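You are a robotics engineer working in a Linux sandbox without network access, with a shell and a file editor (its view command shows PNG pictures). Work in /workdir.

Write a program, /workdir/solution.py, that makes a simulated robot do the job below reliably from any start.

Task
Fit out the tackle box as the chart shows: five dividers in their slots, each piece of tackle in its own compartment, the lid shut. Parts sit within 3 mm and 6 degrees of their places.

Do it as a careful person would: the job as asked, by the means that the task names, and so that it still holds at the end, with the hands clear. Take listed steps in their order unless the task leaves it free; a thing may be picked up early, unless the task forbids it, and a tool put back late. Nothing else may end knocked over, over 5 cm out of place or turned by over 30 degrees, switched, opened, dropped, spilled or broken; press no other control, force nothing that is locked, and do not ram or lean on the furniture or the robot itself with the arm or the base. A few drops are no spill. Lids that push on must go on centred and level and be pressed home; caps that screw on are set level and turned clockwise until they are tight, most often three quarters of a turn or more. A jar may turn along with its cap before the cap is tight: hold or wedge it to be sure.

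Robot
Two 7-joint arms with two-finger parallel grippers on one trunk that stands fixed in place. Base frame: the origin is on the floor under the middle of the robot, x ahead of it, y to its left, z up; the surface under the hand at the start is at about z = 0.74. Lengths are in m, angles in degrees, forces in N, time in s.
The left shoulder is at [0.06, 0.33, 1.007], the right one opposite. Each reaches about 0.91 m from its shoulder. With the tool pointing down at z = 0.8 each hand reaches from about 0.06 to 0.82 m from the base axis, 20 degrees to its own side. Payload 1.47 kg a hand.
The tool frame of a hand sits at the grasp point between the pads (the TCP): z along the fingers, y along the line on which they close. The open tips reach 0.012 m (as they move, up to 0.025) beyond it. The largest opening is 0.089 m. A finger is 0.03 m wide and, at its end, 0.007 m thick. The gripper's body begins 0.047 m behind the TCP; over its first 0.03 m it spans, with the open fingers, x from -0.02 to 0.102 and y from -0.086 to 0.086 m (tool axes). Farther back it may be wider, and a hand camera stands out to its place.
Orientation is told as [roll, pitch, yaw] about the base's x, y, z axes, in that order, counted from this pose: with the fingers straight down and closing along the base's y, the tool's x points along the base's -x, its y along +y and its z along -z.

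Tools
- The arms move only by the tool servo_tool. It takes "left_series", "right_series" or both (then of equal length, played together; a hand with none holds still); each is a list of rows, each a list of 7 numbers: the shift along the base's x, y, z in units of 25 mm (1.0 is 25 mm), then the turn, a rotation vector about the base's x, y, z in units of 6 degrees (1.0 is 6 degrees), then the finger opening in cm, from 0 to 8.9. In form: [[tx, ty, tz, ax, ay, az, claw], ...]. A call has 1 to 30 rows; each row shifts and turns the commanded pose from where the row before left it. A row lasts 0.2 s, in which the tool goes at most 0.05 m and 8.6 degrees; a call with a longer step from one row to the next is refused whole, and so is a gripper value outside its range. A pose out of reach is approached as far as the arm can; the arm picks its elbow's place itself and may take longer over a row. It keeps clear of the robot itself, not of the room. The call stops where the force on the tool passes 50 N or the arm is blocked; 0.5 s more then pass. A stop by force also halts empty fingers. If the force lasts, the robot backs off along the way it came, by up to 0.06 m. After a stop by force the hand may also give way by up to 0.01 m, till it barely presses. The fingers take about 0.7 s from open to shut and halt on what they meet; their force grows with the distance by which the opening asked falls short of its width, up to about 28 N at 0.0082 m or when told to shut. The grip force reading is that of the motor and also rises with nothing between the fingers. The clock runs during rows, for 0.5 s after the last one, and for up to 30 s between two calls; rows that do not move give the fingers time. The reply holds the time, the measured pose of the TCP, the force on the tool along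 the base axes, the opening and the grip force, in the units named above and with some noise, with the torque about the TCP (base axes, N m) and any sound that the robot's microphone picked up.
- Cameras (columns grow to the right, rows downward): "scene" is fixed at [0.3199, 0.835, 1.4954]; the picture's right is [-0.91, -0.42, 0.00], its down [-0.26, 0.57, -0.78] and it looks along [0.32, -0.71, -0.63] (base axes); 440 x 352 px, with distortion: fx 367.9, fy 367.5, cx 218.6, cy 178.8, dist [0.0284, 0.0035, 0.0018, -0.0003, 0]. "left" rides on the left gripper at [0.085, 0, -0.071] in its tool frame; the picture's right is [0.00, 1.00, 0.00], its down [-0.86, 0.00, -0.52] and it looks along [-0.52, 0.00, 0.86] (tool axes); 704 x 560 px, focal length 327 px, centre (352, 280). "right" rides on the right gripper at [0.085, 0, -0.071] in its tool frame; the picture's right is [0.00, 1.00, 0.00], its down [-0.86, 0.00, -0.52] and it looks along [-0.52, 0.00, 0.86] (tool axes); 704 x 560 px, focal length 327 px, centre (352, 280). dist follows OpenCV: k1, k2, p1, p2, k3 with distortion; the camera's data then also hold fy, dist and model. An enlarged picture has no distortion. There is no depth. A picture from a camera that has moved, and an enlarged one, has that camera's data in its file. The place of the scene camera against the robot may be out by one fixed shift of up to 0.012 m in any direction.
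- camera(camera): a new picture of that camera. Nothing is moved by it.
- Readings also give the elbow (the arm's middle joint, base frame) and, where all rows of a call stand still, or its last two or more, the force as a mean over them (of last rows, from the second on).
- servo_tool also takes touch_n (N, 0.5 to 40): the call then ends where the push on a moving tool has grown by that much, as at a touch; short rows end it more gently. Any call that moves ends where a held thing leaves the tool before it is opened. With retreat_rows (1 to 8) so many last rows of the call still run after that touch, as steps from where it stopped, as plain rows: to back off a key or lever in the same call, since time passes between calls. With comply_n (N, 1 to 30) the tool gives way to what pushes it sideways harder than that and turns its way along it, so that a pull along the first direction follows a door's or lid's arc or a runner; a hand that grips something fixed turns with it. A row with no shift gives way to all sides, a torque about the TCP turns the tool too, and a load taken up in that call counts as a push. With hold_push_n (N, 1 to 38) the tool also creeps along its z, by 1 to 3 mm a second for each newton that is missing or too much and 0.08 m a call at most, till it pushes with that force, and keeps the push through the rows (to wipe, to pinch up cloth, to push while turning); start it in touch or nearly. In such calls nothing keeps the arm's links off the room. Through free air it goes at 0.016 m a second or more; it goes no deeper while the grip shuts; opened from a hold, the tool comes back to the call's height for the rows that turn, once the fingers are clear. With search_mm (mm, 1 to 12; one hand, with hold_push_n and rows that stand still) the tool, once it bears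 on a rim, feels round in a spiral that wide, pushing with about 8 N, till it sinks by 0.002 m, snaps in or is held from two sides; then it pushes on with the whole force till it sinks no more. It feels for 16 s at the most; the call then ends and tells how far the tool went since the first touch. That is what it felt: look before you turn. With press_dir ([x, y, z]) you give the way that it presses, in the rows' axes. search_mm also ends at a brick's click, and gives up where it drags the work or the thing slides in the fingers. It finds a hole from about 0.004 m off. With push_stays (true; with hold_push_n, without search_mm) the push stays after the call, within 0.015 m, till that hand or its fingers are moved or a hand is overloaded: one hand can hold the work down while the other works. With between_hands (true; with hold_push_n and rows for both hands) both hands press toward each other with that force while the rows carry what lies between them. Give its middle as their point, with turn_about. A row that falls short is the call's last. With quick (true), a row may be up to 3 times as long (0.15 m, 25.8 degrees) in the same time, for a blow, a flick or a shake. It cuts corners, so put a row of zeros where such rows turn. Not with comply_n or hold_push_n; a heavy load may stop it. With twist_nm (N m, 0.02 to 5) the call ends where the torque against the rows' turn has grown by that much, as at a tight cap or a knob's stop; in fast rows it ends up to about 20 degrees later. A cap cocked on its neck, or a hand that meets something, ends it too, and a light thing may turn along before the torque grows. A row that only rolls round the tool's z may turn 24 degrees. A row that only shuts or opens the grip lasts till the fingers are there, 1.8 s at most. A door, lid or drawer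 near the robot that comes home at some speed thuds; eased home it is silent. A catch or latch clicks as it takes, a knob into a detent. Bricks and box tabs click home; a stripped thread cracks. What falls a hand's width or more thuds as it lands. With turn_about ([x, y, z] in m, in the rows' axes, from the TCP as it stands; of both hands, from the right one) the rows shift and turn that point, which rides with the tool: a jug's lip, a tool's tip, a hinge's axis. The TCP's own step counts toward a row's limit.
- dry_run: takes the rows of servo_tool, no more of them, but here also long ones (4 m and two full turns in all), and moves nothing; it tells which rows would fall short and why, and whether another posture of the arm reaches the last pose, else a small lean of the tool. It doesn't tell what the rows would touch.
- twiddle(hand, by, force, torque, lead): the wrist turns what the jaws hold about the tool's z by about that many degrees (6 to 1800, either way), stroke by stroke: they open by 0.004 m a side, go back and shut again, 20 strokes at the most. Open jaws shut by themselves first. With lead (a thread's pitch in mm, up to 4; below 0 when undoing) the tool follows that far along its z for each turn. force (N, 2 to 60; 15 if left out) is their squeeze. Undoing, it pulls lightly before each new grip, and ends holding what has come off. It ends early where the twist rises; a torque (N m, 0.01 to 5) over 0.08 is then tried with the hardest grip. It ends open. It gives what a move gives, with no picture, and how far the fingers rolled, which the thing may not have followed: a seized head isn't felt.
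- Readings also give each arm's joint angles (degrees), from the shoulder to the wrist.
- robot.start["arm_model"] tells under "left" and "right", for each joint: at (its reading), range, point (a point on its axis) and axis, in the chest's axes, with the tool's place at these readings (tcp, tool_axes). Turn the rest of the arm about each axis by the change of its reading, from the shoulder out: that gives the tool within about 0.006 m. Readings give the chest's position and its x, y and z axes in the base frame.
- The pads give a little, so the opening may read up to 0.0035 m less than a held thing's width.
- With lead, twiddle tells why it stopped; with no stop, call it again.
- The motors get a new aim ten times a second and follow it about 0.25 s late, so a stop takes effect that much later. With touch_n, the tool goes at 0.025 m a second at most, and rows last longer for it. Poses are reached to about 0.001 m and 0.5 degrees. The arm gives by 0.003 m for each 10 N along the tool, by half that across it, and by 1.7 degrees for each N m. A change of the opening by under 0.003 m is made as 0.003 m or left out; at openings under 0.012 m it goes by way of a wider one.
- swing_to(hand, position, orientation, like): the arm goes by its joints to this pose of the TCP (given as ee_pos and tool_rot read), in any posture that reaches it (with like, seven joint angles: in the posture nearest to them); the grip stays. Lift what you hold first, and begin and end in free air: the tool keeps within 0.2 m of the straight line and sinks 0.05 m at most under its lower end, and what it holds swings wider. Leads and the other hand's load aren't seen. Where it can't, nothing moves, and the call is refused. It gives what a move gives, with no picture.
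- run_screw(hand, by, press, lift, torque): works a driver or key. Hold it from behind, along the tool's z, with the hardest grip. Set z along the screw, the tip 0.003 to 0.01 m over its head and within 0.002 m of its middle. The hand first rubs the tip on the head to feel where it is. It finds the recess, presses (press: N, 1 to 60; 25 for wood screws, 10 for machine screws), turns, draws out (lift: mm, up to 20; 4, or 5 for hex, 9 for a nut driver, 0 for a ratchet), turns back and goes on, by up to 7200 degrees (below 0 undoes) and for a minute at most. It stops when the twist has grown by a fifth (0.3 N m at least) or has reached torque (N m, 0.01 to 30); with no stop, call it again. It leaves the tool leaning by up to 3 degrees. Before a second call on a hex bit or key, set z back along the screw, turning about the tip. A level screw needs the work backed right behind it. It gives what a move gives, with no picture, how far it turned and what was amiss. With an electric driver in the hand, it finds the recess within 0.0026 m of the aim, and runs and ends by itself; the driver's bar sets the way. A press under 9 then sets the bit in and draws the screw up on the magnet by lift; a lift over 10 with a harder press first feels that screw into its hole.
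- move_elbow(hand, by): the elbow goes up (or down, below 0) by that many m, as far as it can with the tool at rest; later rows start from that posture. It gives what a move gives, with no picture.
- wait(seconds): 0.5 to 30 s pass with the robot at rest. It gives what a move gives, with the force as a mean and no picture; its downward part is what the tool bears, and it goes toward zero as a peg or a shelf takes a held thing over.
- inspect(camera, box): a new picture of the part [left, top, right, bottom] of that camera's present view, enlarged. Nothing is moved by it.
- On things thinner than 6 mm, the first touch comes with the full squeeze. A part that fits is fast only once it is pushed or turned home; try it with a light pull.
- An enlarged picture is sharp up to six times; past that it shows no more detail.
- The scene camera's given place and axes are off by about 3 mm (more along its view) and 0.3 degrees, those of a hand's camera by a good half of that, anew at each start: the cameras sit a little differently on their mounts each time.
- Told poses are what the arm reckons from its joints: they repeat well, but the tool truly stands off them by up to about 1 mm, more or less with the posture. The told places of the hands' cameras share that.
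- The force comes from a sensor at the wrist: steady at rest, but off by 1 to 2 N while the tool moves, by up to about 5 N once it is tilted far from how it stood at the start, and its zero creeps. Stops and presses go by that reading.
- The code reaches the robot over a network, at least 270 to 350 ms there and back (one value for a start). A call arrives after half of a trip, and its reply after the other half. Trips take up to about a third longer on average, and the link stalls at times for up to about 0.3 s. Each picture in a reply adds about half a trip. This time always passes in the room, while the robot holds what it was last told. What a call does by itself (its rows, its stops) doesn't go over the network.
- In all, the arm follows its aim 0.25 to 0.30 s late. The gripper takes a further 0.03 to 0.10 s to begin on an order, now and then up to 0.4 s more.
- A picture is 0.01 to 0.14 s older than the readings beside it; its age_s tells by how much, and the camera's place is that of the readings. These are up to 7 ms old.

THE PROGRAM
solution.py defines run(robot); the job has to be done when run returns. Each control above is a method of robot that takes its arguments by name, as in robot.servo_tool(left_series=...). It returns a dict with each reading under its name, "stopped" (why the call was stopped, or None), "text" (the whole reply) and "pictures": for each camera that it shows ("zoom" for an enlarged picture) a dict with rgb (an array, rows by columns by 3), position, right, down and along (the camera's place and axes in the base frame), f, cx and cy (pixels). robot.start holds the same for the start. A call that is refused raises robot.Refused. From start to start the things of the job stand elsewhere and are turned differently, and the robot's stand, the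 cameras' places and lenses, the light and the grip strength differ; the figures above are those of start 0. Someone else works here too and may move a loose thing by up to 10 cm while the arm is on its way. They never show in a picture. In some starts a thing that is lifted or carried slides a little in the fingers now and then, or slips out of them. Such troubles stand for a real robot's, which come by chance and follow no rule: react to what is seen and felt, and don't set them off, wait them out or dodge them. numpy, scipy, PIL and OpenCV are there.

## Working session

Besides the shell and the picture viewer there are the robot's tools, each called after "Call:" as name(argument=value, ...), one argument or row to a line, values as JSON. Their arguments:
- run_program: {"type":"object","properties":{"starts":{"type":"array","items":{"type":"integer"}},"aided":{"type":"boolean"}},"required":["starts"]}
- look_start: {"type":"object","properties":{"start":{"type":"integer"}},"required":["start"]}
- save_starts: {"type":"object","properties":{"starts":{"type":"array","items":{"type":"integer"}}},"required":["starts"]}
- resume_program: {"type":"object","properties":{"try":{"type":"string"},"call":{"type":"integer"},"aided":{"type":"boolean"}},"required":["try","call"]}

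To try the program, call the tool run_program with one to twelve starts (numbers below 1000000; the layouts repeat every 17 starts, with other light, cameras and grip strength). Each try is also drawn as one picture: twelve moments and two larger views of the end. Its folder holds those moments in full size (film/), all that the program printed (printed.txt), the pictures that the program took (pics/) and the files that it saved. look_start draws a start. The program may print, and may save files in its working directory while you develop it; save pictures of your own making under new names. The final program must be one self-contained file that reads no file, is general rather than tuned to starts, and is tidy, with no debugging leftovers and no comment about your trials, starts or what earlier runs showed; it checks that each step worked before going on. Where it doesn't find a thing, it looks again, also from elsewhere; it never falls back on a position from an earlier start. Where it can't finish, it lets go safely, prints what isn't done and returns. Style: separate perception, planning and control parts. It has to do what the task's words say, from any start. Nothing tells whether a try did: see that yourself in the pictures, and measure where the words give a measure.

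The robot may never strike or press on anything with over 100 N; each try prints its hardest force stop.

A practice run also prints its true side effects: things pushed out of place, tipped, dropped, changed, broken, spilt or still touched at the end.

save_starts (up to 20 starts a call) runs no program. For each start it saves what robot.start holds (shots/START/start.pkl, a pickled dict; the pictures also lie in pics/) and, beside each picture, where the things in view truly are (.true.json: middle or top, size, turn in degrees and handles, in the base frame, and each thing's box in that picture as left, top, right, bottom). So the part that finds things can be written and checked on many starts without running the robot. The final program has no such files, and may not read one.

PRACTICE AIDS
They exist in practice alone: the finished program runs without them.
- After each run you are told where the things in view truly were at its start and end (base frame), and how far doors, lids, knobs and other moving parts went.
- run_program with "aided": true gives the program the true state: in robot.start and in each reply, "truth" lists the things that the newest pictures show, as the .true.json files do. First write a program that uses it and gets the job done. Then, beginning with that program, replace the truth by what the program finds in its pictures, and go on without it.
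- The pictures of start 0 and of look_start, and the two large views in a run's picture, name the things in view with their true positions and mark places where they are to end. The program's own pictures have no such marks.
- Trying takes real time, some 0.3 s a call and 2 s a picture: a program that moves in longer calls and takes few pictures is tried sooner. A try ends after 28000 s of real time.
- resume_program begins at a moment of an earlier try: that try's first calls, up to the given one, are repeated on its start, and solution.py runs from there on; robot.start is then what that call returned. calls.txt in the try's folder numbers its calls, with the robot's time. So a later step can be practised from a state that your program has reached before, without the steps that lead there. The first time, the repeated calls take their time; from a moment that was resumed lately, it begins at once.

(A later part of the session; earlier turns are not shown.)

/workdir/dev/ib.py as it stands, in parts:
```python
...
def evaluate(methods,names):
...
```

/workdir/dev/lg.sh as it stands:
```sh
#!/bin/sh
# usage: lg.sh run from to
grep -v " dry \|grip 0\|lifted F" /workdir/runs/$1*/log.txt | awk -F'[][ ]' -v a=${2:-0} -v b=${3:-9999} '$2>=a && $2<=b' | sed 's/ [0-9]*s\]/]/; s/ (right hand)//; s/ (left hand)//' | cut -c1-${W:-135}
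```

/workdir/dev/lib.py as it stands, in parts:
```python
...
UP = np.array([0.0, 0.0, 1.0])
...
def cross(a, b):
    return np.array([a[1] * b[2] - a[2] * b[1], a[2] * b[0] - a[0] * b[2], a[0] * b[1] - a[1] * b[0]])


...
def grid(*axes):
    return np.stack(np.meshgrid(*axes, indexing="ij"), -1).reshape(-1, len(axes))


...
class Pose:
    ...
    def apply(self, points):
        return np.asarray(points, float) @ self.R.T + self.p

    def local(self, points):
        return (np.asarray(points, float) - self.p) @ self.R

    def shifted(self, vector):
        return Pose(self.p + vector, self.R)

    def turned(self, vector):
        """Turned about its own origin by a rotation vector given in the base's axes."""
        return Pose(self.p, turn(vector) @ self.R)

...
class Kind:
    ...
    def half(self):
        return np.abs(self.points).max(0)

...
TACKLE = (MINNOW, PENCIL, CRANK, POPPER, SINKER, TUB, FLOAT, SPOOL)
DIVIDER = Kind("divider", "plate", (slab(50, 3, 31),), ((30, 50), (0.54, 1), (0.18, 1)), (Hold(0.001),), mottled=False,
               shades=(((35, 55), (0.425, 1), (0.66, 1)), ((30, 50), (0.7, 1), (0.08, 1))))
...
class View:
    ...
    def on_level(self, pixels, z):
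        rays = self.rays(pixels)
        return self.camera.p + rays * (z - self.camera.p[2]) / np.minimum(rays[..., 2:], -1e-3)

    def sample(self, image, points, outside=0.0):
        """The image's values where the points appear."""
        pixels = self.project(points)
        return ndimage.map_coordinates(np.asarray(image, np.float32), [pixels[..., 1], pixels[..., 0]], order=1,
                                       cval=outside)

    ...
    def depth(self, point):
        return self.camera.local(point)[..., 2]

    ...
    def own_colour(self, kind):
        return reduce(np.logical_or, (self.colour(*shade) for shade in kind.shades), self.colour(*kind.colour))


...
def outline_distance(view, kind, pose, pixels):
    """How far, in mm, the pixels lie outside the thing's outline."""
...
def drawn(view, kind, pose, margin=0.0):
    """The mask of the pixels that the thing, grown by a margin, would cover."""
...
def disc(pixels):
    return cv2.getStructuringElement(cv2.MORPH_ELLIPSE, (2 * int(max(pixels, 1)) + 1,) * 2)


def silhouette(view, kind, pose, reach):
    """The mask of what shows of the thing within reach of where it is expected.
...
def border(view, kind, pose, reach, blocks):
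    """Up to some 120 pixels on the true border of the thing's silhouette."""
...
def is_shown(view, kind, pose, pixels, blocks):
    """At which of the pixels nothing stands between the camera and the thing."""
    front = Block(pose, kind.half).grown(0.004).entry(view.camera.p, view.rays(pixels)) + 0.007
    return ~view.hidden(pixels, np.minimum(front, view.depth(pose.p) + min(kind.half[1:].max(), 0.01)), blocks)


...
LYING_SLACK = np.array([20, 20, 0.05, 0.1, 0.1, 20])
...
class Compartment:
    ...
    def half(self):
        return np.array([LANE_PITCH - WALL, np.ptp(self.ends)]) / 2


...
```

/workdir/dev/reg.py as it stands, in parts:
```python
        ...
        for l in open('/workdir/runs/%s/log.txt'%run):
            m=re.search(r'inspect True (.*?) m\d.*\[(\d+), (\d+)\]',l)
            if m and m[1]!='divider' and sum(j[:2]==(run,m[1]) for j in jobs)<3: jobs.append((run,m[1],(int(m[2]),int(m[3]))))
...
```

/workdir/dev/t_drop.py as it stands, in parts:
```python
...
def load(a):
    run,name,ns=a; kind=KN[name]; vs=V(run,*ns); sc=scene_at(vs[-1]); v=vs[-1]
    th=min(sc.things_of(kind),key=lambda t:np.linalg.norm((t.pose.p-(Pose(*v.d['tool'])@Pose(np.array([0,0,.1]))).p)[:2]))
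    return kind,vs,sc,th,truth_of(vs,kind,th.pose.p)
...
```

View /workdir/dev/a.png

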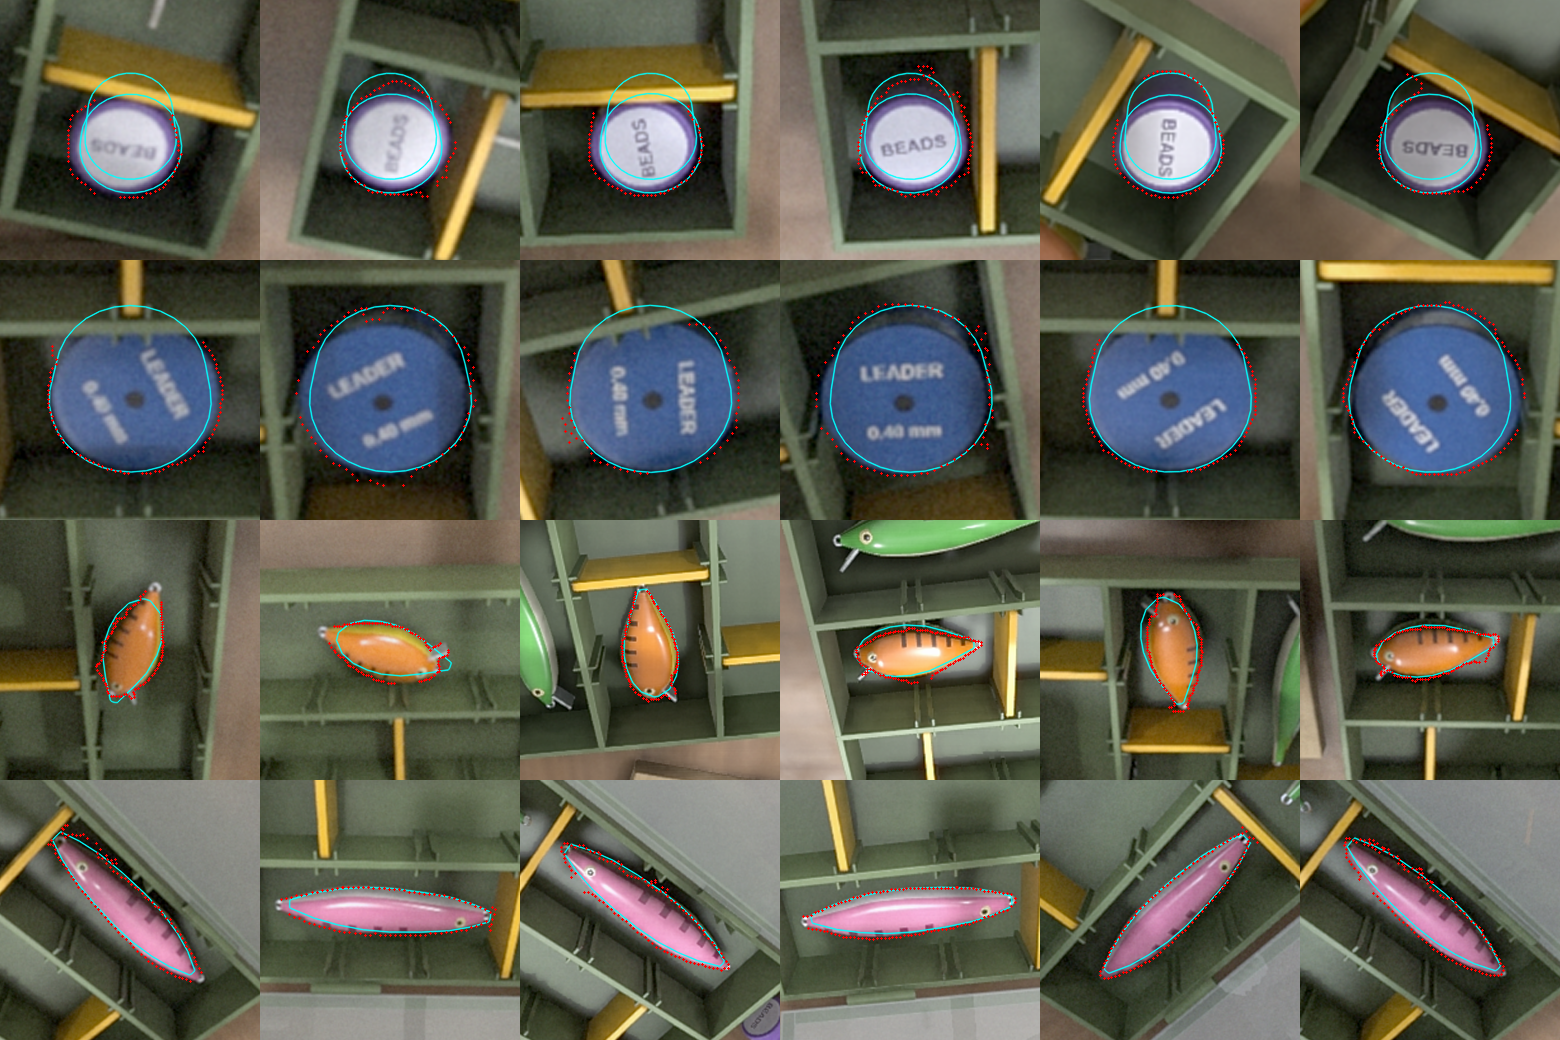

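```bash
cd /workdir && cat > dev/t_ib2.py <<'EOF'
from ib import *
import lib
def fit2(views,kind,guess,blocks,soft=.5,off=0,reach=.004,ends=0,nodiv=0,inner=1.):
    slack=LYING_SLACK; 
    def pose(v): return guess.turned(UP*v[2]).shifted(np.array([v[0],v[1],0])/1000)
    borders=[border(view,kind,guess,reach,blocks) for view in views]
    if nodiv:
        for i,(view,px) in enumerate(zip(views,borders)):
            m=cv2.dilate((view.own_colour(DIVIDER)&~view.own_colour(kind)).astype(np.uint8),disc(2)); borders[i]=px[m[px[:,1].astype(int),px[:,0].astype(int)]==0]
    w=np.concatenate([1+ends*(np.abs(guess.local(view.on_level(px,guess.p[2]))[:,0])>kind.half[0]-.004) for view,px in zip(views,borders)])
    def mis(v):
        o=np.concatenate([outline_distance(view,kind,pose(v),px) for view,px in zip(views,borders)])-off*v[3]
        o=np.where(o<0,o*inner,o)
        return np.concatenate([w*soft*np.arcsinh(o/soft),2*v/[20,20,20 if kind.form=='long' else 1,2]])
    v=least_squares(lambda v:mis(v-100),np.zeros(4)+100,method='lm',diff_step=1e-4,xtol=1e-5,ftol=1e-3).x-100
    return pose(v)
if __name__=='__main__':
    M={'now':lambda vs,k,p,bl:p,'soft2':partial(fit2,soft=2),'off':partial(fit2,off=1),'off s2':partial(fit2,off=1,soft=1.5),'off nodiv':partial(fit2,off=1,nodiv=1,soft=1.5),'off ends':partial(fit2,off=1,ends=2,nodiv=1,soft=1.5)}
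    evaluate(M,[k.name for k in TACKLE])
EOF
time python3 dev/t_ib2.py
```

```text
minnow   now        mean   0.8  -1.2   0.2 sd  1.5  1.0  0.7 max 3.8
minnow   soft2      mean   1.1  -1.1   0.3 sd  1.4  0.8  0.7 max 3.6
minnow   off        mean   0.9  -1.4   0.1 sd  1.7  1.0  0.8 max 4.9
minnow   off s2     mean   1.0  -1.2   0.2 sd  1.5  0.8  0.7 max 4.2
minnow   off nodiv  mean   1.0  -1.1   0.2 sd  1.5  0.7  0.7 max 4.2
minnow   off ends   mean   0.7  -0.9   0.5 sd  1.1  0.8  0.7 max 2.8
pencil   now        mean   0.4   0.9  -0.7 sd  0.7  1.1  0.4 max 3.9
pencil   soft2      mean   0.3   0.7  -0.6 sd  0.7  1.0  0.3 max 3.6
pencil   off        mean   0.4   0.4  -0.4 sd  0.8  0.8  0.4 max 3.0
pencil   off s2     mean   0.2   0.5  -0.5 sd  0.7  0.8  0.3 max 2.9
pencil   off nodiv  mean   0.2   0.2  -0.5 sd  0.7  0.6  0.3 max 1.7
pencil   off ends   mean   0.2   0.3  -0.5 sd  0.6  0.6  0.3 max 1.7
crank    now        mean  -0.7   0.4   0.8 sd  1.1  1.4  1.4 max 3.9
crank    soft2      mean  -0.8   0.5   0.8 sd  1.1  1.2  1.4 max 3.4
crank    off        mean  -0.6   0.5   1.1 sd  1.3  1.1  2.3 max 3.2
crank    off s2     mean  -0.7   0.5   0.9 sd  1.2  1.2  1.6 max 3.4
crank    off nodiv  mean  -0.6   0.8   0.7 sd  1.2  1.0  1.8 max 3.6
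crank    off ends   mean  -0.5   0.7   0.8 sd  1.0  0.9  2.5 max 2.8
popper   now        mean  -0.3  -1.4   0.1 sd  1.3  1.6  1.0 max 3.7
popper   soft2      mean  -0.4  -1.4   0.3 sd  1.3  1.4  0.8 max 3.7
popper   off        mean  -0.3  -1.4   0.1 sd  1.3  1.7  0.8 max 4.1
popper   off s2     mean  -0.4  -1.4   0.2 sd  1.3  1.5  0.8 max 3.6
popper   off nodiv  mean  -0.4  -1.7   0.2 sd  1.3  1.2  0.8 max 3.6
popper   off ends   mean  -0.4  -1.7   0.2 sd  1.2  1.1  1.1 max 3.7
sinker   now        mean  -2.2   2.4   0.0 sd  1.7  1.6  0.0 max 5.9
sinker   soft2      mean  -2.3   2.3   0.0 sd  1.6  1.5  0.0 max 5.8
sinker   off        mean  -2.0   2.4   0.0 sd  1.7  1.6  0.0 max 6.0
sinker   off s2     mean  -2.3   2.4   0.0 sd  1.6  1.6  0.0 max 5.9
sinker   off nodiv  mean  -2.4   2.0   0.0 sd  1.7  1.6  0.0 max 5.8
sinker   off ends   mean  -2.8   1.8   0.0 sd  1.9  1.6  0.0 max 6.2
bead tub now        mean  -0.7   0.3   0.0 sd  1.3  1.1  0.0 max 2.8
bead tub soft2      mean  -0.8   0.2   0.0 sd  1.2  0.9  0.0 max 2.5
bead tub off        mean  -0.7  -0.1   0.0 sd  0.8  0.6  0.0 max 2.2
bead tub off s2     mean  -0.8  -0.1   0.0 sd  0.9  0.6  0.0 max 2.2
bead tub off nodiv  mean  -0.7  -0.0   0.0 sd  0.9  0.6  0.0 max 2.2
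bead tub off ends   mean  -0.7  -0.0   0.0 sd  0.9  0.7  0.0 max 2.1
float    now        mean  -0.1  -2.2   0.2 sd  0.6  0.8  0.7 max 3.8
float    soft2      mean  -0.3  -2.3   0.2 sd  0.6  0.9  0.6 max 4.3
float    off        mean  -0.1  -2.1   0.1 sd  0.6  0.8  0.7 max 3.7
float    off s2     mean  -0.2  -2.2   0.2 sd  0.6  0.9  0.7 max 4.1
float    off nodiv  mean  -0.2  -2.0   0.1 sd  0.5  0.8  0.6 max 3.6
float    off ends   mean  -0.2  -1.6  -0.0 sd  0.6  0.8  0.8 max 3.7
leader s now        mean  -0.8   0.3   0.0 sd  1.4  1.3  0.0 max 3.1
leader s soft2      mean  -0.7   0.2   0.0 sd  1.2  1.1  0.0 max 2.9
leader s off        mean  -0.5   0.1   0.0 sd  0.8  0.9  0.0 max 2.4
leader s off s2     mean  -0.6   0.2   0.0 sd  0.8  1.0  0.0 max 2.4
leader s off nodiv  mean  -0.6   0.2   0.0 sd  0.8  1.0  0.0 max 2.4
leader s off ends   mean  -0.5   0.1   0.0 sd  0.7  0.9  0.0 max 2.4
real	0m14.563s
user	0m27.374s
sys	0m0.865s
```

```bash
cd /workdir && cat > dev/t_ib3.py <<'EOF'
from t_ib2 import *
C=pickle.load(open('dev/ib.pkl','rb')); ims=[]
for name in sys.argv[1].split(','):
    for c in [c for c in C if c[0][1]==name][int(sys.argv[2])::4][:4]:
        kind,vs,sc,bl,pose,err=get(c); e=err(pose); tp=pose.shifted(-sc.box.R@[e[0]/1000,e[1]/1000,0])
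        for v in vs:
            # rectified strip on the level of the axis
            X,Y=np.meshgrid(np.arange(-.06,.06,.000167),np.arange(-.018,.018,.000167)); P=tp.apply(np.stack([X,Y,0*X],-1))
            im=np.stack([v.sample(v.rgb[...,k],P) for k in range(3)],-1); im=(np.clip(im,0,1)**.8*255).astype(np.uint8).copy()
            m=(v.sample(silhouette(v,kind,tp,.005),P)>.5).astype(np.uint8); d=(v.sample(drawn(v,kind,tp),P)>.5).astype(np.uint8)
            cv2.drawContours(im,cv2.findContours(m,cv2.RETR_EXTERNAL,cv2.CHAIN_APPROX_NONE)[0],-1,(255,0,0),1)
            cv2.drawContours(im,cv2.findContours(d,cv2.RETR_EXTERNAL,cv2.CHAIN_APPROX_NONE)[0],-1,(0,255,255),1)
            ims.append(im)
out=np.vstack([np.hstack(ims[i:i+2]) for i in range(0,len(ims),2)]); cv2.imwrite('dev/a.png',out[...,::-1])
EOF
python3 dev/t_ib3.py popper,float 0
```

```text
(no output)
```

View /workdir/dev/a.png

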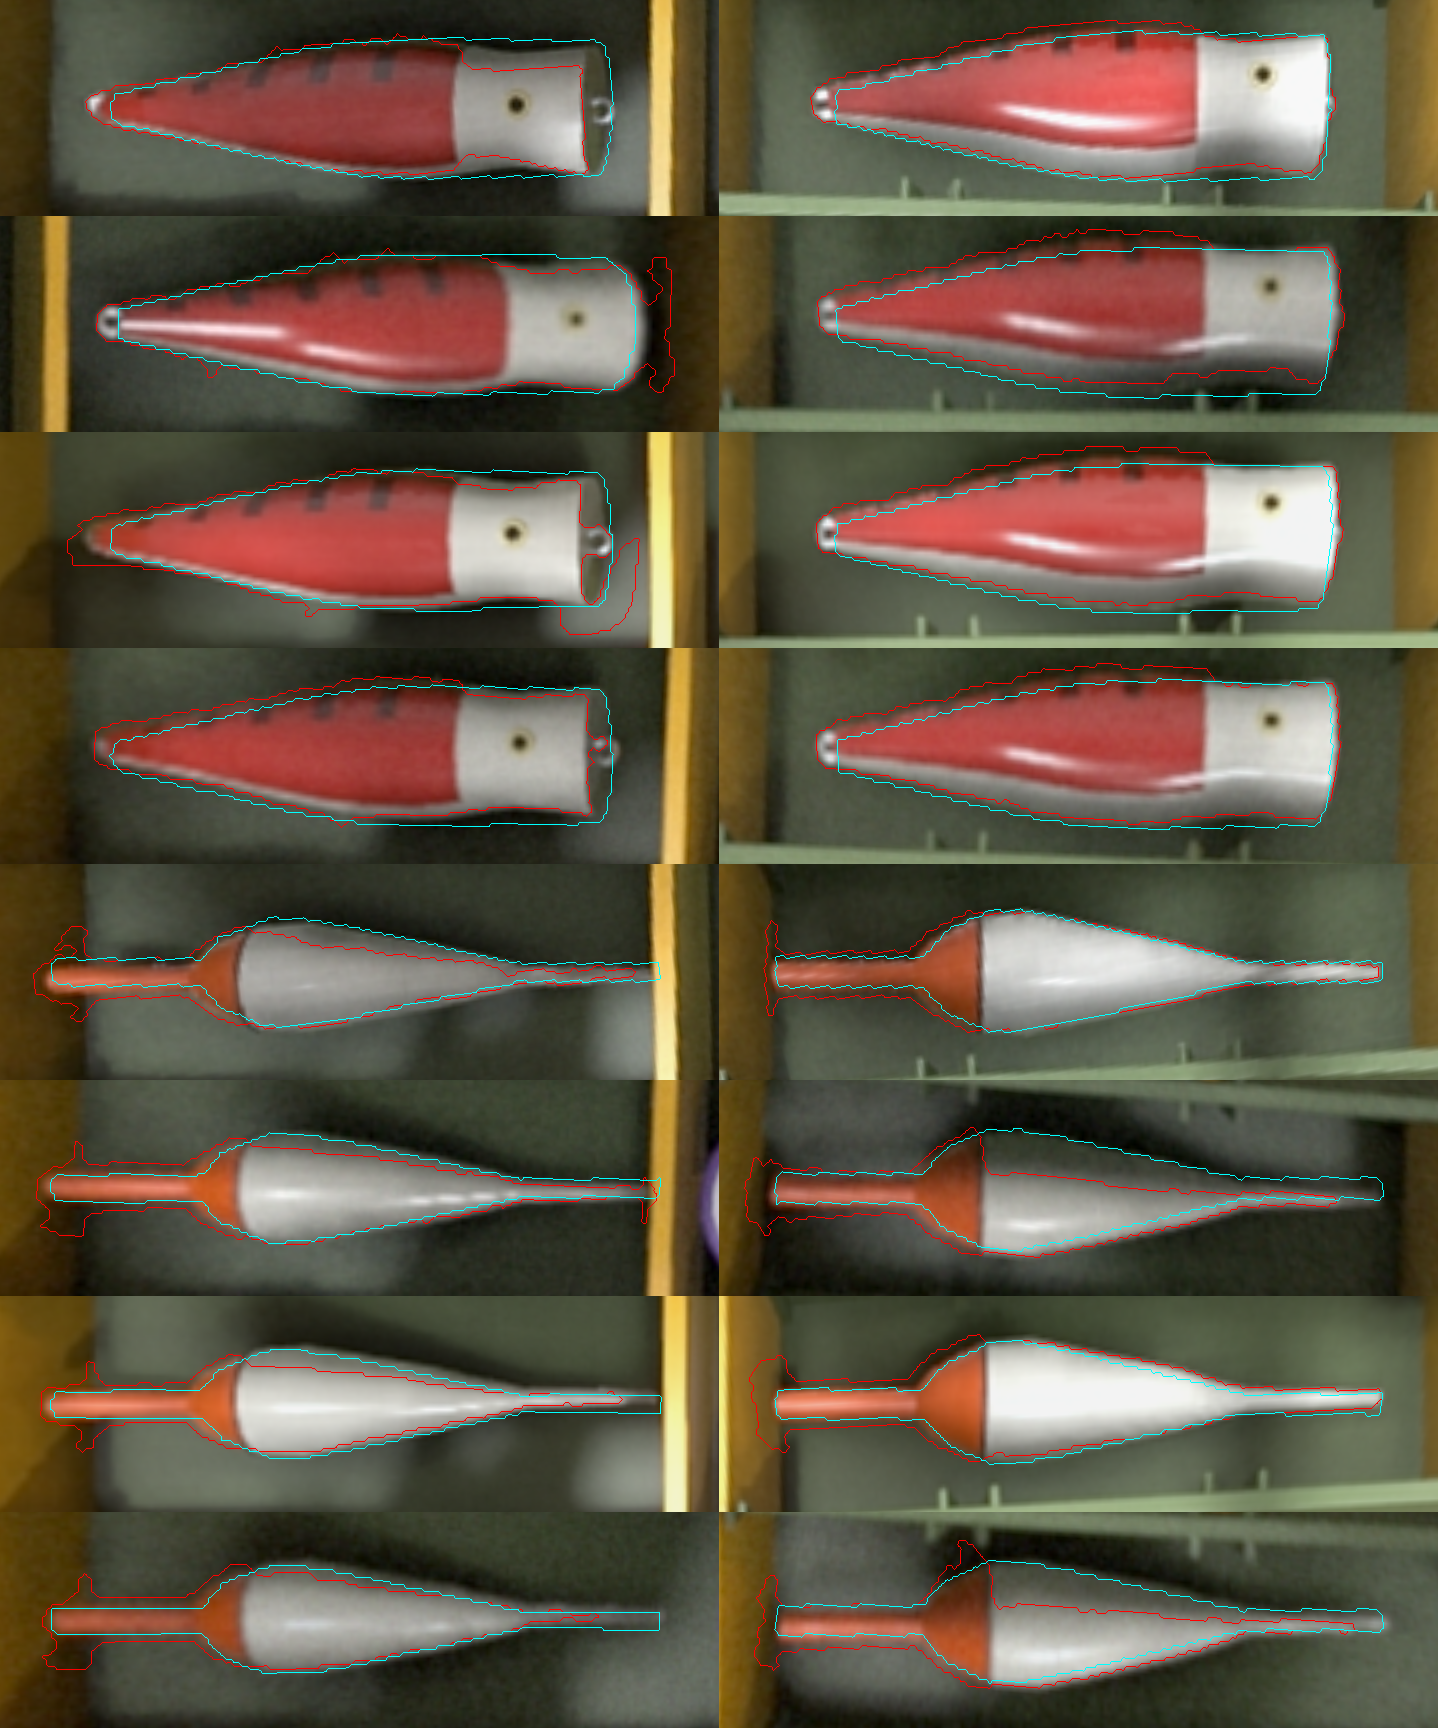

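```bash
cd /workdir && cat > dev/t_ib4.py <<'EOF'
from t_ib2 import *
def edge(views,kind,pose,blocks,w=.0007,cap=.4,span=.004,mode='val',fl=.05,lo=0.,dy=5,ends=0):
    moves=grid(np.linspace(-span,span,17),np.linspace(-span,span,17),np.linspace(-dy,dy,11) if kind.form=='long' else [0.])
    score=0
    for view in views:
        mask=drawn(view,kind,pose); px=max(cv2.findContours(mask.astype(np.uint8),cv2.RETR_EXTERNAL,cv2.CHAIN_APPROX_NONE)[0],key=len)[:,0].astype(float)
        t=np.roll(px,-3,0)-np.roll(px,3,0); n=t@[[0,1],[-1,0]]; n/=np.linalg.norm(n,axis=1,keepdims=True)+1e-9
        keep=is_shown(view,kind,pose,px,blocks)&(np.arange(len(px))%2==0); px,n=px[keep],n[keep]
        s=w*view.focal/view.depth(pose.p)
        img=np.log((view.val if mode=='val' else cv2.GaussianBlur(view.rgb.mean(2),(0,0),.6))+fl)
        side=[]
        for sg in(-1,1):
            P=view.on_level(px+sg*s*n,pose.p[2])-pose.p
            Q=P[None]+np.radians(moves[:,2,None,None])*np.cross(UP,P)[None]+np.pad(moves[:,None,:2],((0,0),(0,0),(0,1)))+pose.p
            side.append(view.sample(img,Q))
        wt=1+ends*np.abs((view.on_level(px+n,pose.p[2])-view.on_level(px,pose.p[2]))@pose.R[:,0])/ (view.depth(pose.p)/view.focal) if kind.form=='long' else 1
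        score=score+(np.clip(side[0]-side[1],lo,cap)*wt).sum(1)
    best=moves[score>score.max()*.98].mean(0)
    return pose.turned(UP*best[2]).shifted([best[0],best[1],0])
if __name__=='__main__':
    M={'now':lambda vs,k,p,bl:p,'val':edge,'lum':partial(edge,mode='lum'),'cap.2':partial(edge,cap=.2),'cap1':partial(edge,cap=1),'w1.2':partial(edge,w=.0012),'ends2':partial(edge,ends=2)}
    evaluate(M,[k.name for k in TACKLE])
EOF
time python3 dev/t_ib4.py
```

```text
minnow   now        mean   0.8  -1.2   0.2 sd  1.5  1.0  0.7 max 3.8
minnow   val        mean   1.0  -1.6  -0.2 sd  0.7  1.0  0.3 max 3.0
minnow   lum        mean   0.8  -1.3   0.2 sd  1.2  1.7  1.5 max 4.6
minnow   cap.2      mean   0.8  -1.4   0.2 sd  1.1  1.2  1.1 max 2.8
minnow   cap1       mean   1.0  -1.6  -0.3 sd  0.6  1.1  0.5 max 3.7
minnow   w1.2       mean   0.9  -1.3   0.0 sd  0.9  1.2  0.8 max 2.9
minnow   ends2      mean   0.9  -1.6  -0.1 sd  0.7  1.3  0.6 max 3.7
pencil   now        mean   0.4   0.9  -0.7 sd  0.7  1.1  0.4 max 3.9
pencil   val        mean   0.2  -0.1  -0.3 sd  0.5  1.2  0.7 max 2.7
pencil   lum        mean   0.2   0.1  -0.4 sd  0.6  1.6  0.8 max 3.0
pencil   cap.2      mean   0.1  -0.1  -0.2 sd  0.5  0.9  0.5 max 1.9
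pencil   cap1       mean   0.5   1.0   0.0 sd  0.7  2.0  1.0 max 3.7
pencil   w1.2       mean   0.2  -0.0  -0.4 sd  0.4  0.9  0.5 max 1.7
pencil   ends2      mean   0.2   0.3  -0.3 sd  0.6  1.5  0.8 max 2.9
crank    now        mean  -0.7   0.4   0.8 sd  1.1  1.4  1.4 max 3.9
crank    val        mean  -0.4   1.0   0.2 sd  1.2  1.4  2.0 max 4.5
crank    lum        mean  -0.8   0.5  -0.4 sd  1.6  1.9  2.8 max 4.9
crank    cap.2      mean  -0.7   0.9   0.6 sd  1.6  1.4  1.9 max 4.7
crank    cap1       mean  -0.5   0.5   0.7 sd  1.1  1.5  2.7 max 4.1
crank    w1.2       mean  -0.7   1.0   0.5 sd  1.6  1.4  1.9 max 4.6
crank    ends2      mean  -0.2   0.8   0.1 sd  0.9  1.5  2.0 max 4.6
popper   now        mean  -0.3  -1.4   0.1 sd  1.3  1.6  1.0 max 3.7
popper   val        mean   0.0  -0.4  -0.2 sd  0.6  1.5  0.6 max 3.3
popper   lum        mean   0.0  -1.6  -0.2 sd  0.6  1.8  0.7 max 3.7
popper   cap.2      mean   0.0  -0.1  -0.2 sd  0.6  1.1  0.6 max 2.8
popper   cap1       mean  -0.1  -1.6  -0.0 sd  0.6  2.0  0.5 max 4.2
popper   w1.2       mean  -0.0  -0.2  -0.2 sd  0.6  1.2  0.7 max 2.8
popper   ends2      mean  -0.0  -0.4  -0.2 sd  0.6  1.5  0.5 max 3.1
sinker   now        mean  -2.2   2.4   0.0 sd  1.7  1.6  0.0 max 5.9
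sinker   val        mean  -0.4   1.0   0.0 sd  1.9  1.0  0.0 max 7.1
sinker   lum        mean  -0.6   1.0   0.0 sd  1.9  0.9  0.0 max 6.9
sinker   cap.2      mean  -0.2   0.9   0.0 sd  2.0  1.0  0.0 max 7.4
sinker   cap1       mean  -0.9   0.9   0.0 sd  1.8  1.3  0.0 max 6.9
sinker   w1.2       mean  -0.1   0.8   0.0 sd  1.9  0.9  0.0 max 7.2
sinker   ends2      mean  -0.4   1.0   0.0 sd  1.9  1.0  0.0 max 7.1
bead tub now        mean  -0.7   0.3   0.0 sd  1.3  1.1  0.0 max 2.8
bead tub val        mean  -0.5   0.1   0.0 sd  0.9  0.6  0.0 max 2.4
bead tub lum        mean  -0.4  -0.0   0.0 sd  0.7  0.9  0.0 max 3.2
bead tub cap.2      mean  -0.5   0.5   0.0 sd  1.1  0.6  0.0 max 2.6
bead tub cap1       mean  -0.6  -0.1   0.0 sd  0.8  0.9  0.0 max 3.0
bead tub w1.2       mean  -0.6   0.5   0.0 sd  1.3  0.8  0.0 max 2.6
bead tub ends2      mean  -0.5   0.1   0.0 sd  0.9  0.6  0.0 max 2.4
float    now        mean  -0.1  -2.2   0.2 sd  0.6  0.8  0.7 max 3.8
float    val        mean   0.0   0.4   0.0 sd  0.4  0.5  0.4 max 1.4
float    lum        mean   0.1   0.6   0.1 sd  0.4  0.5  0.4 max 1.7
float    cap.2      mean  -0.1  -0.0  -0.0 sd  0.5  0.6  0.4 max 1.3
float    cap1       mean   0.0   1.4   0.1 sd  0.5  0.9  0.4 max 3.4
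float    w1.2       mean  -0.1  -0.1  -0.1 sd  0.5  0.6  0.4 max 1.1
float    ends2      mean   0.0   0.1   0.0 sd  0.4  0.5  0.3 max 1.0
leader s now        mean  -0.8   0.3   0.0 sd  1.4  1.3  0.0 max 3.1
leader s val        mean  -0.3   0.3   0.0 sd  0.7  1.2  0.0 max 2.1
leader s lum        mean  -0.3   0.4   0.0 sd  0.7  1.2  0.0 max 2.5
leader s cap.2      mean  -0.4   0.4   0.0 sd  0.9  1.5  0.0 max 2.4
leader s cap1       mean  -0.3   0.3   0.0 sd  0.7  1.2  0.0 max 2.2
leader s w1.2       mean  -0.3   0.4   0.0 sd  0.9  1.5  0.0 max 2.4
leader s ends2      mean  -0.3   0.3   0.0 sd  0.7  1.2  0.0 max 2.1
real	0m46.733s
user	1m28.408s
sys	0m3.174s
```

```bash
cd /workdir && W=170 dev/lg.sh 037_start102 366 395; grep -h -A3 -B8 "drag .* True" runs/03[1236]_*/log.txt runs/037_start1{08,15}/log.txt | grep -E "OFF|drag .* True" | sed 's/inspect True//' | cut -c1-110 | grep -B1 -A1 "drag .* True 1 " | head -70
```

```text
[367] in_hand False at 573,26,799 y86 t10 moved 0.0mm 0.0deg gap 0.0172
[368] let go 574,26,774 y-93 l3 drop -0 F [0.5, 1.2, 0.7]
[376] inspect True float m0.75 at 572,20,751 y85 t7 OFF -1,-6 y-1 [373, 376]
[382]   reply ["stopped in row 8: the force on the tool changed by as much as was asked; the commanded pose now lies on the row's l
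[384] PRINT drag float True 1 574,13,837 y86 l0 8s
[390] inspect True float m0.79 at 573,22,751 y87 t7 OFF -1,-5 y0 [387, 390]
[256 492s]  crank m0.83 err -2,1,-0 yaw 1 tilt 0/0 OFF -1,0 y-7 [253, 256]
[264 507s] PRINT drag crank True 1 513,136,838 y96 l0 7s
[270 514s]  crank m0.79 err -2,3,-0 yaw 1 tilt 0/0 OFF 1,3 y-0 [267, 270]
[236 433s]  crank m0.86 err -3,0,-0 yaw 1 tilt 0/0 OFF -3,-2 y13 [233, 236]
[244 449s] PRINT drag crank True 1 530,-4,837 y93 l0 6s
[251 461s]  crank m0.84 err -1,2,-1 yaw -1 tilt 4/0 OFF 3,3 y0 [247, 251]
--
[559 1166s]  pencil m0.86 err -0,-2,-0 yaw -0 tilt 0/0 OFF 5,8 y-14 [556, 559]
[567 1184s] PRINT drag pencil True 1 738,-65,836 y85 l15 7s
[573 1191s]  pencil m0.91 err 0,-1,6 yaw -0 tilt 1/0 OFF 2,3 y0 [570, 573]
[237 416s]  crank m0.85 err -2,0,-0 yaw 2 tilt 0/0 OFF -3,0 y9 [234, 237]
[245 432s] PRINT drag crank True 1 619,64,836 y89 l0 5s
[251 438s]  crank m0.85 err -1,1,-0 yaw 3 tilt 0/0 OFF 1,-0 y1 [248, 251]
[391 702s]  bead tub m0.82 err 1,-1,-0 yaw 0 tilt 0/0 OFF 7,3 y2 [387, 391]
[399 715s] PRINT drag bead tub True 1 603,19,843 y0 l0 5s
[406 726s]  bead tub m0.81 err 1,-1,-0 yaw 0 tilt 0/0 OFF 1,1 y1 [402, 406]
[269 489s]  crank m0.79 err -1,-0,-0 yaw 1 tilt 0/0 OFF -2,0 y12 [266, 269]
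[279 516s] PRINT drag crank True 1 580,56,838 y-95 l0 8s
[285 522s]  crank m0.78 err -2,-0,0 yaw 2 tilt 5/0 OFF 0,1 y2 [282, 285]
--
[346 705s]  pencil m0.84 err 1,1,-0 yaw -0 tilt 0/0 OFF 1,5 y1 [343, 346]
[354 719s] PRINT drag pencil True 1 617,-47,837 y-2 l0 6s
[361 732s]  pencil m0.84 err 0,-1,-0 yaw -1 tilt 0/0 OFF -1,0 y0 [357, 361]
--
[617 1024s]  pencil m0.90 err 1,1,-0 yaw 0 tilt 0/0 OFF 3,4 y-1 [613, 617]
[626 1046s] PRINT drag pencil True 1 660,-116,836 y-20 l0 8s
[632 1056s]  pencil m0.83 err 0,-0,-0 yaw -1 tilt 0/0 OFF -2,-0 y-1 [629, 632]
--
[555 1093s]  crank m0.77 err 1,-4,0 yaw 175 tilt 5/0 OFF 2,1 y-13 [552, 555]
[563 1110s] PRINT drag crank True 1 588,38,837 y91 l0 6s
[570 1123s]  crank m0.82 err 2,-2,-0 yaw 180 tilt 0/0 OFF 1,1 y4 [566, 570]
[787 1565s] PRINT drag sinker True 1 533,-158,841 y180 l15 6s
[816 1623s] PRINT drag sinker True 2 500,-162,842 y45 l0 6s
[186 381s]  pencil m0.82 err 0,4,-0 yaw -0 tilt 0/0 OFF 4,6 y-3 [183, 186]
[194 394s] PRINT drag pencil True 1 641,-82,836 y0 l0 5s
[200 400s]  pencil m0.86 err 1,2,-0 yaw -1 tilt 0/0 OFF 1,-0 y0 [197, 200]
[263 512s]  popper m0.91 err 1,-3,-0 yaw -0 tilt 0/0 OFF 3,-4 y-2 [260, 263]
[272 533s] PRINT drag popper True 1 589,-24,837 y90 l0 8s
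[278 539s]  popper m0.87 err -2,1,-0 yaw 1 tilt 0/0 OFF -2,3 y1 [275, 278]
[289 555s]  crank m0.85 err -1,-3,-0 yaw 2 tilt 0/0 OFF -2,-1 y7 [286, 289]
[297 570s] PRINT drag crank True 1 516,122,837 y103 l0 6s
[303 576s]  crank m0.81 err -2,-0,-0 yaw 2 tilt 0/0 OFF -1,1 y0 [300, 303]
--
[436 924s]  pencil m0.83 err -0,3,-0 yaw -0 tilt 0/0 OFF 2,5 y-1 [433, 436]
[444 942s] PRINT drag pencil True 1 684,-67,838 y-3 l0 5s
[450 951s]  pencil m0.83 err -0,2,-0 yaw -0 tilt 0/0 OFF -1,1 y-0 [447, 450]
--
[252 513s]  pencil m0.79 at 658,-95,752 y77 t0 OFF 1,5 y-1 [249, 252]
[260 531s] PRINT drag pencil True 1 655,-103,835 y77 l0 8s
[266 542s]  pencil m0.76 at 656,-99,752 y77 t0 OFF 0,2 y-1 [263, 266]
[258 492s]  crank m0.88 at 638,147,752 y89 t0 OFF -3,-2 y7 [255, 258]
[266 509s] PRINT drag crank True 1 641,152,836 y82 l0 7s
[272 515s]  crank m0.85 at 641,149,752 y83 t0 OFF 0,-0 y1 [269, 272]
```

```bash
cd /workdir && cat > dev/t_ib5.py <<'EOF'
from t_ib2 import *
def sharpen(views,kind,pose,blocks,w=.001,cap=.3,lam=0.,top=.98,prior=0.,lo=0.):
    shifts=np.linspace(-.004,.004,17)
    moves=grid(shifts,shifts,np.linspace(-5,5,11) if kind.form=='long' else [0.]); score=0
    for view in views:
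        pixels=max(cv2.findContours(drawn(view,kind,pose).astype(np.uint8),cv2.RETR_EXTERNAL,cv2.CHAIN_APPROX_NONE)[0],key=len)[:,0].astype(float)
        normals=(np.roll(pixels,-3,0)-np.roll(pixels,3,0))@[[0,1],[-1,0]]
        normals*=w*view.focal/view.depth(pose.p)/(np.linalg.norm(normals,axis=1,keepdims=True)+1e-9)
        shown=np.flatnonzero(is_shown(view,kind,pose,pixels,blocks))[::2]
        pairs=view.on_level(np.array([pixels-normals,pixels+normals])[:,shown],pose.p[2])
        P=np.array([pose.turned(UP*m[2]).shifted([m[0],m[1],0]).apply(pose.local(pairs)) for m in moves])
        light=view.sample(np.log(view.val+.05),P); score=score+np.clip(light[:,0]-light[:,1],lo,cap).sum(1)
        if lam:
            o=view.sample(view.own_colour(kind),P); score=score+lam*(o[:,0]-o[:,1]).sum(1)
    best=moves[score>score.max()*top].mean(0)*(1-prior)
    return pose.turned(UP*best[2]).shifted([best[0],best[1],0])
if __name__=='__main__':
    M={'base':sharpen,'top.95':partial(sharpen,top=.95),'top.9':partial(sharpen,top=.9),'lam.1':partial(sharpen,lam=.1,top=.95),'lam.3':partial(sharpen,lam=.3,top=.95),'prior.3':partial(sharpen,prior=.3,top=.95)}
    evaluate(M,[k.name for k in TACKLE])
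EOF
time python3 dev/t_ib5.py
```

```text
minnow   base       mean   0.9  -1.5   0.1 sd  0.9  1.1  0.9 max 3.1
minnow   top.95     mean   0.8  -1.2   0.1 sd  0.9  1.0  0.9 max 2.5
minnow   top.9      mean   0.7  -1.2   0.2 sd  1.0  0.8  0.9 max 2.7
minnow   lam.1      mean   0.7  -1.1   0.1 sd  1.1  1.0  0.8 max 2.9
minnow   lam.3      mean   0.8  -0.9   0.1 sd  1.2  1.2  0.9 max 3.0
minnow   prior.3    mean   0.8  -1.2   0.1 sd  1.0  0.9  0.7 max 2.8
pencil   base       mean   0.2  -0.1  -0.4 sd  0.4  0.9  0.5 max 1.8
pencil   top.95     mean   0.1   0.0  -0.2 sd  0.4  0.9  0.4 max 1.8
pencil   top.9      mean   0.1   0.2  -0.3 sd  0.4  0.9  0.5 max 1.9
pencil   lam.1      mean   0.1  -0.1  -0.3 sd  0.5  0.9  0.5 max 2.0
pencil   lam.3      mean   0.0  -0.1  -0.2 sd  0.5  1.0  0.7 max 2.1
pencil   prior.3    mean   0.2   0.3  -0.4 sd  0.4  0.8  0.3 max 2.1
crank    base       mean  -0.8   0.9   0.5 sd  1.6  1.4  1.9 max 4.7
crank    top.95     mean  -0.7   0.9   0.5 sd  1.5  1.4  1.8 max 4.7
crank    top.9      mean  -0.6   0.8   0.3 sd  1.4  1.4  1.7 max 4.3
crank    lam.1      mean  -0.6   0.9   0.8 sd  1.4  1.3  2.2 max 4.2
crank    lam.3      mean  -0.5   0.8   1.3 sd  1.3  1.3  2.5 max 4.7
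crank    prior.3    mean  -0.7   0.7   0.6 sd  1.3  1.3  1.5 max 4.4
popper   base       mean  -0.0  -0.2  -0.2 sd  0.6  1.1  0.6 max 2.7
popper   top.95     mean  -0.0  -0.5  -0.2 sd  0.6  1.2  0.6 max 2.0
popper   top.9      mean  -0.0  -0.6  -0.2 sd  0.7  1.2  0.5 max 2.3
popper   lam.1      mean  -0.1  -0.1  -0.3 sd  0.7  0.9  0.6 max 2.1
popper   lam.3      mean  -0.2   0.2  -0.3 sd  0.9  0.7  0.7 max 2.8
popper   prior.3    mean  -0.1  -0.8  -0.1 sd  0.8  1.2  0.6 max 2.3
sinker   base       mean  -0.1   0.8   0.0 sd  1.9  1.0  0.0 max 7.3
sinker   top.95     mean  -0.1   0.8   0.0 sd  1.9  1.0  0.0 max 7.2
sinker   top.9      mean  -0.3   0.9   0.0 sd  1.9  0.9  0.0 max 6.9
sinker   lam.1      mean  -0.7   1.0   0.0 sd  1.9  1.0  0.0 max 7.2
sinker   lam.3      mean  -1.2   1.0   0.0 sd  1.8  1.0  0.0 max 7.2
sinker   prior.3    mean  -0.7   1.3   0.0 sd  1.8  1.0  0.0 max 6.8
bead tub base       mean  -0.5   0.4   0.0 sd  1.2  0.7  0.0 max 2.6
bead tub top.95     mean  -0.6   0.3   0.0 sd  1.1  0.6  0.0 max 3.1
bead tub top.9      mean  -0.7   0.1   0.0 sd  1.0  0.6  0.0 max 2.7
bead tub lam.1      mean  -0.6   0.4   0.0 sd  1.1  0.7  0.0 max 2.4
bead tub lam.3      mean  -0.8   0.4   0.0 sd  1.1  0.8  0.0 max 2.4
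bead tub prior.3    mean  -0.7   0.3   0.0 sd  1.2  0.7  0.0 max 2.8
float    base       mean  -0.1  -0.1  -0.1 sd  0.5  0.6  0.4 max 1.1
float    top.95     mean  -0.0  -0.0  -0.1 sd  0.5  0.6  0.4 max 1.2
float    top.9      mean  -0.0  -0.2  -0.0 sd  0.5  0.7  0.4 max 1.5
float    lam.1      mean  -0.0  -0.2  -0.1 sd  0.5  0.5  0.4 max 1.2
float    lam.3      mean  -0.0  -0.3  -0.0 sd  0.5  0.5  0.4 max 1.2
float    prior.3    mean  -0.1  -0.7  -0.0 sd  0.5  0.6  0.4 max 1.9
leader s base       mean  -0.3   0.4   0.0 sd  0.9  1.5  0.0 max 2.4
leader s top.95     mean  -0.4   0.4   0.0 sd  0.8  1.5  0.0 max 2.4
leader s top.9      mean  -0.4   0.3   0.0 sd  0.7  1.3  0.0 max 2.2
leader s lam.1      mean  -0.3   0.4   0.0 sd  0.9  1.4  0.0 max 2.4
leader s lam.3      mean  -0.3   0.3   0.0 sd  0.9  1.4  0.0 max 2.3
leader s prior.3    mean  -0.5   0.4   0.0 sd  0.9  1.4  0.0 max 2.5
real	1m19.676s
user	2m31.477s
sys	0m4.697s
```

```bash
cd /workdir && sed -i 's/np.arange(-.06,.06,.000167),np.arange(-.018,.018,.000167)/np.arange(-.035,.035,.0002),np.arange(-.028,.028,.0002)/; s/ims\[i:i+2\]) for i in range(0,len(ims),2)/ims[i:i+4]) for i in range(0,len(ims),4)/; /drawContours(im,cv2.findContours(m/d' dev/t_ib3.py && python3 dev/t_ib3.py "crank,leader spool,bead tub" 1
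```

```text
(no output)
```

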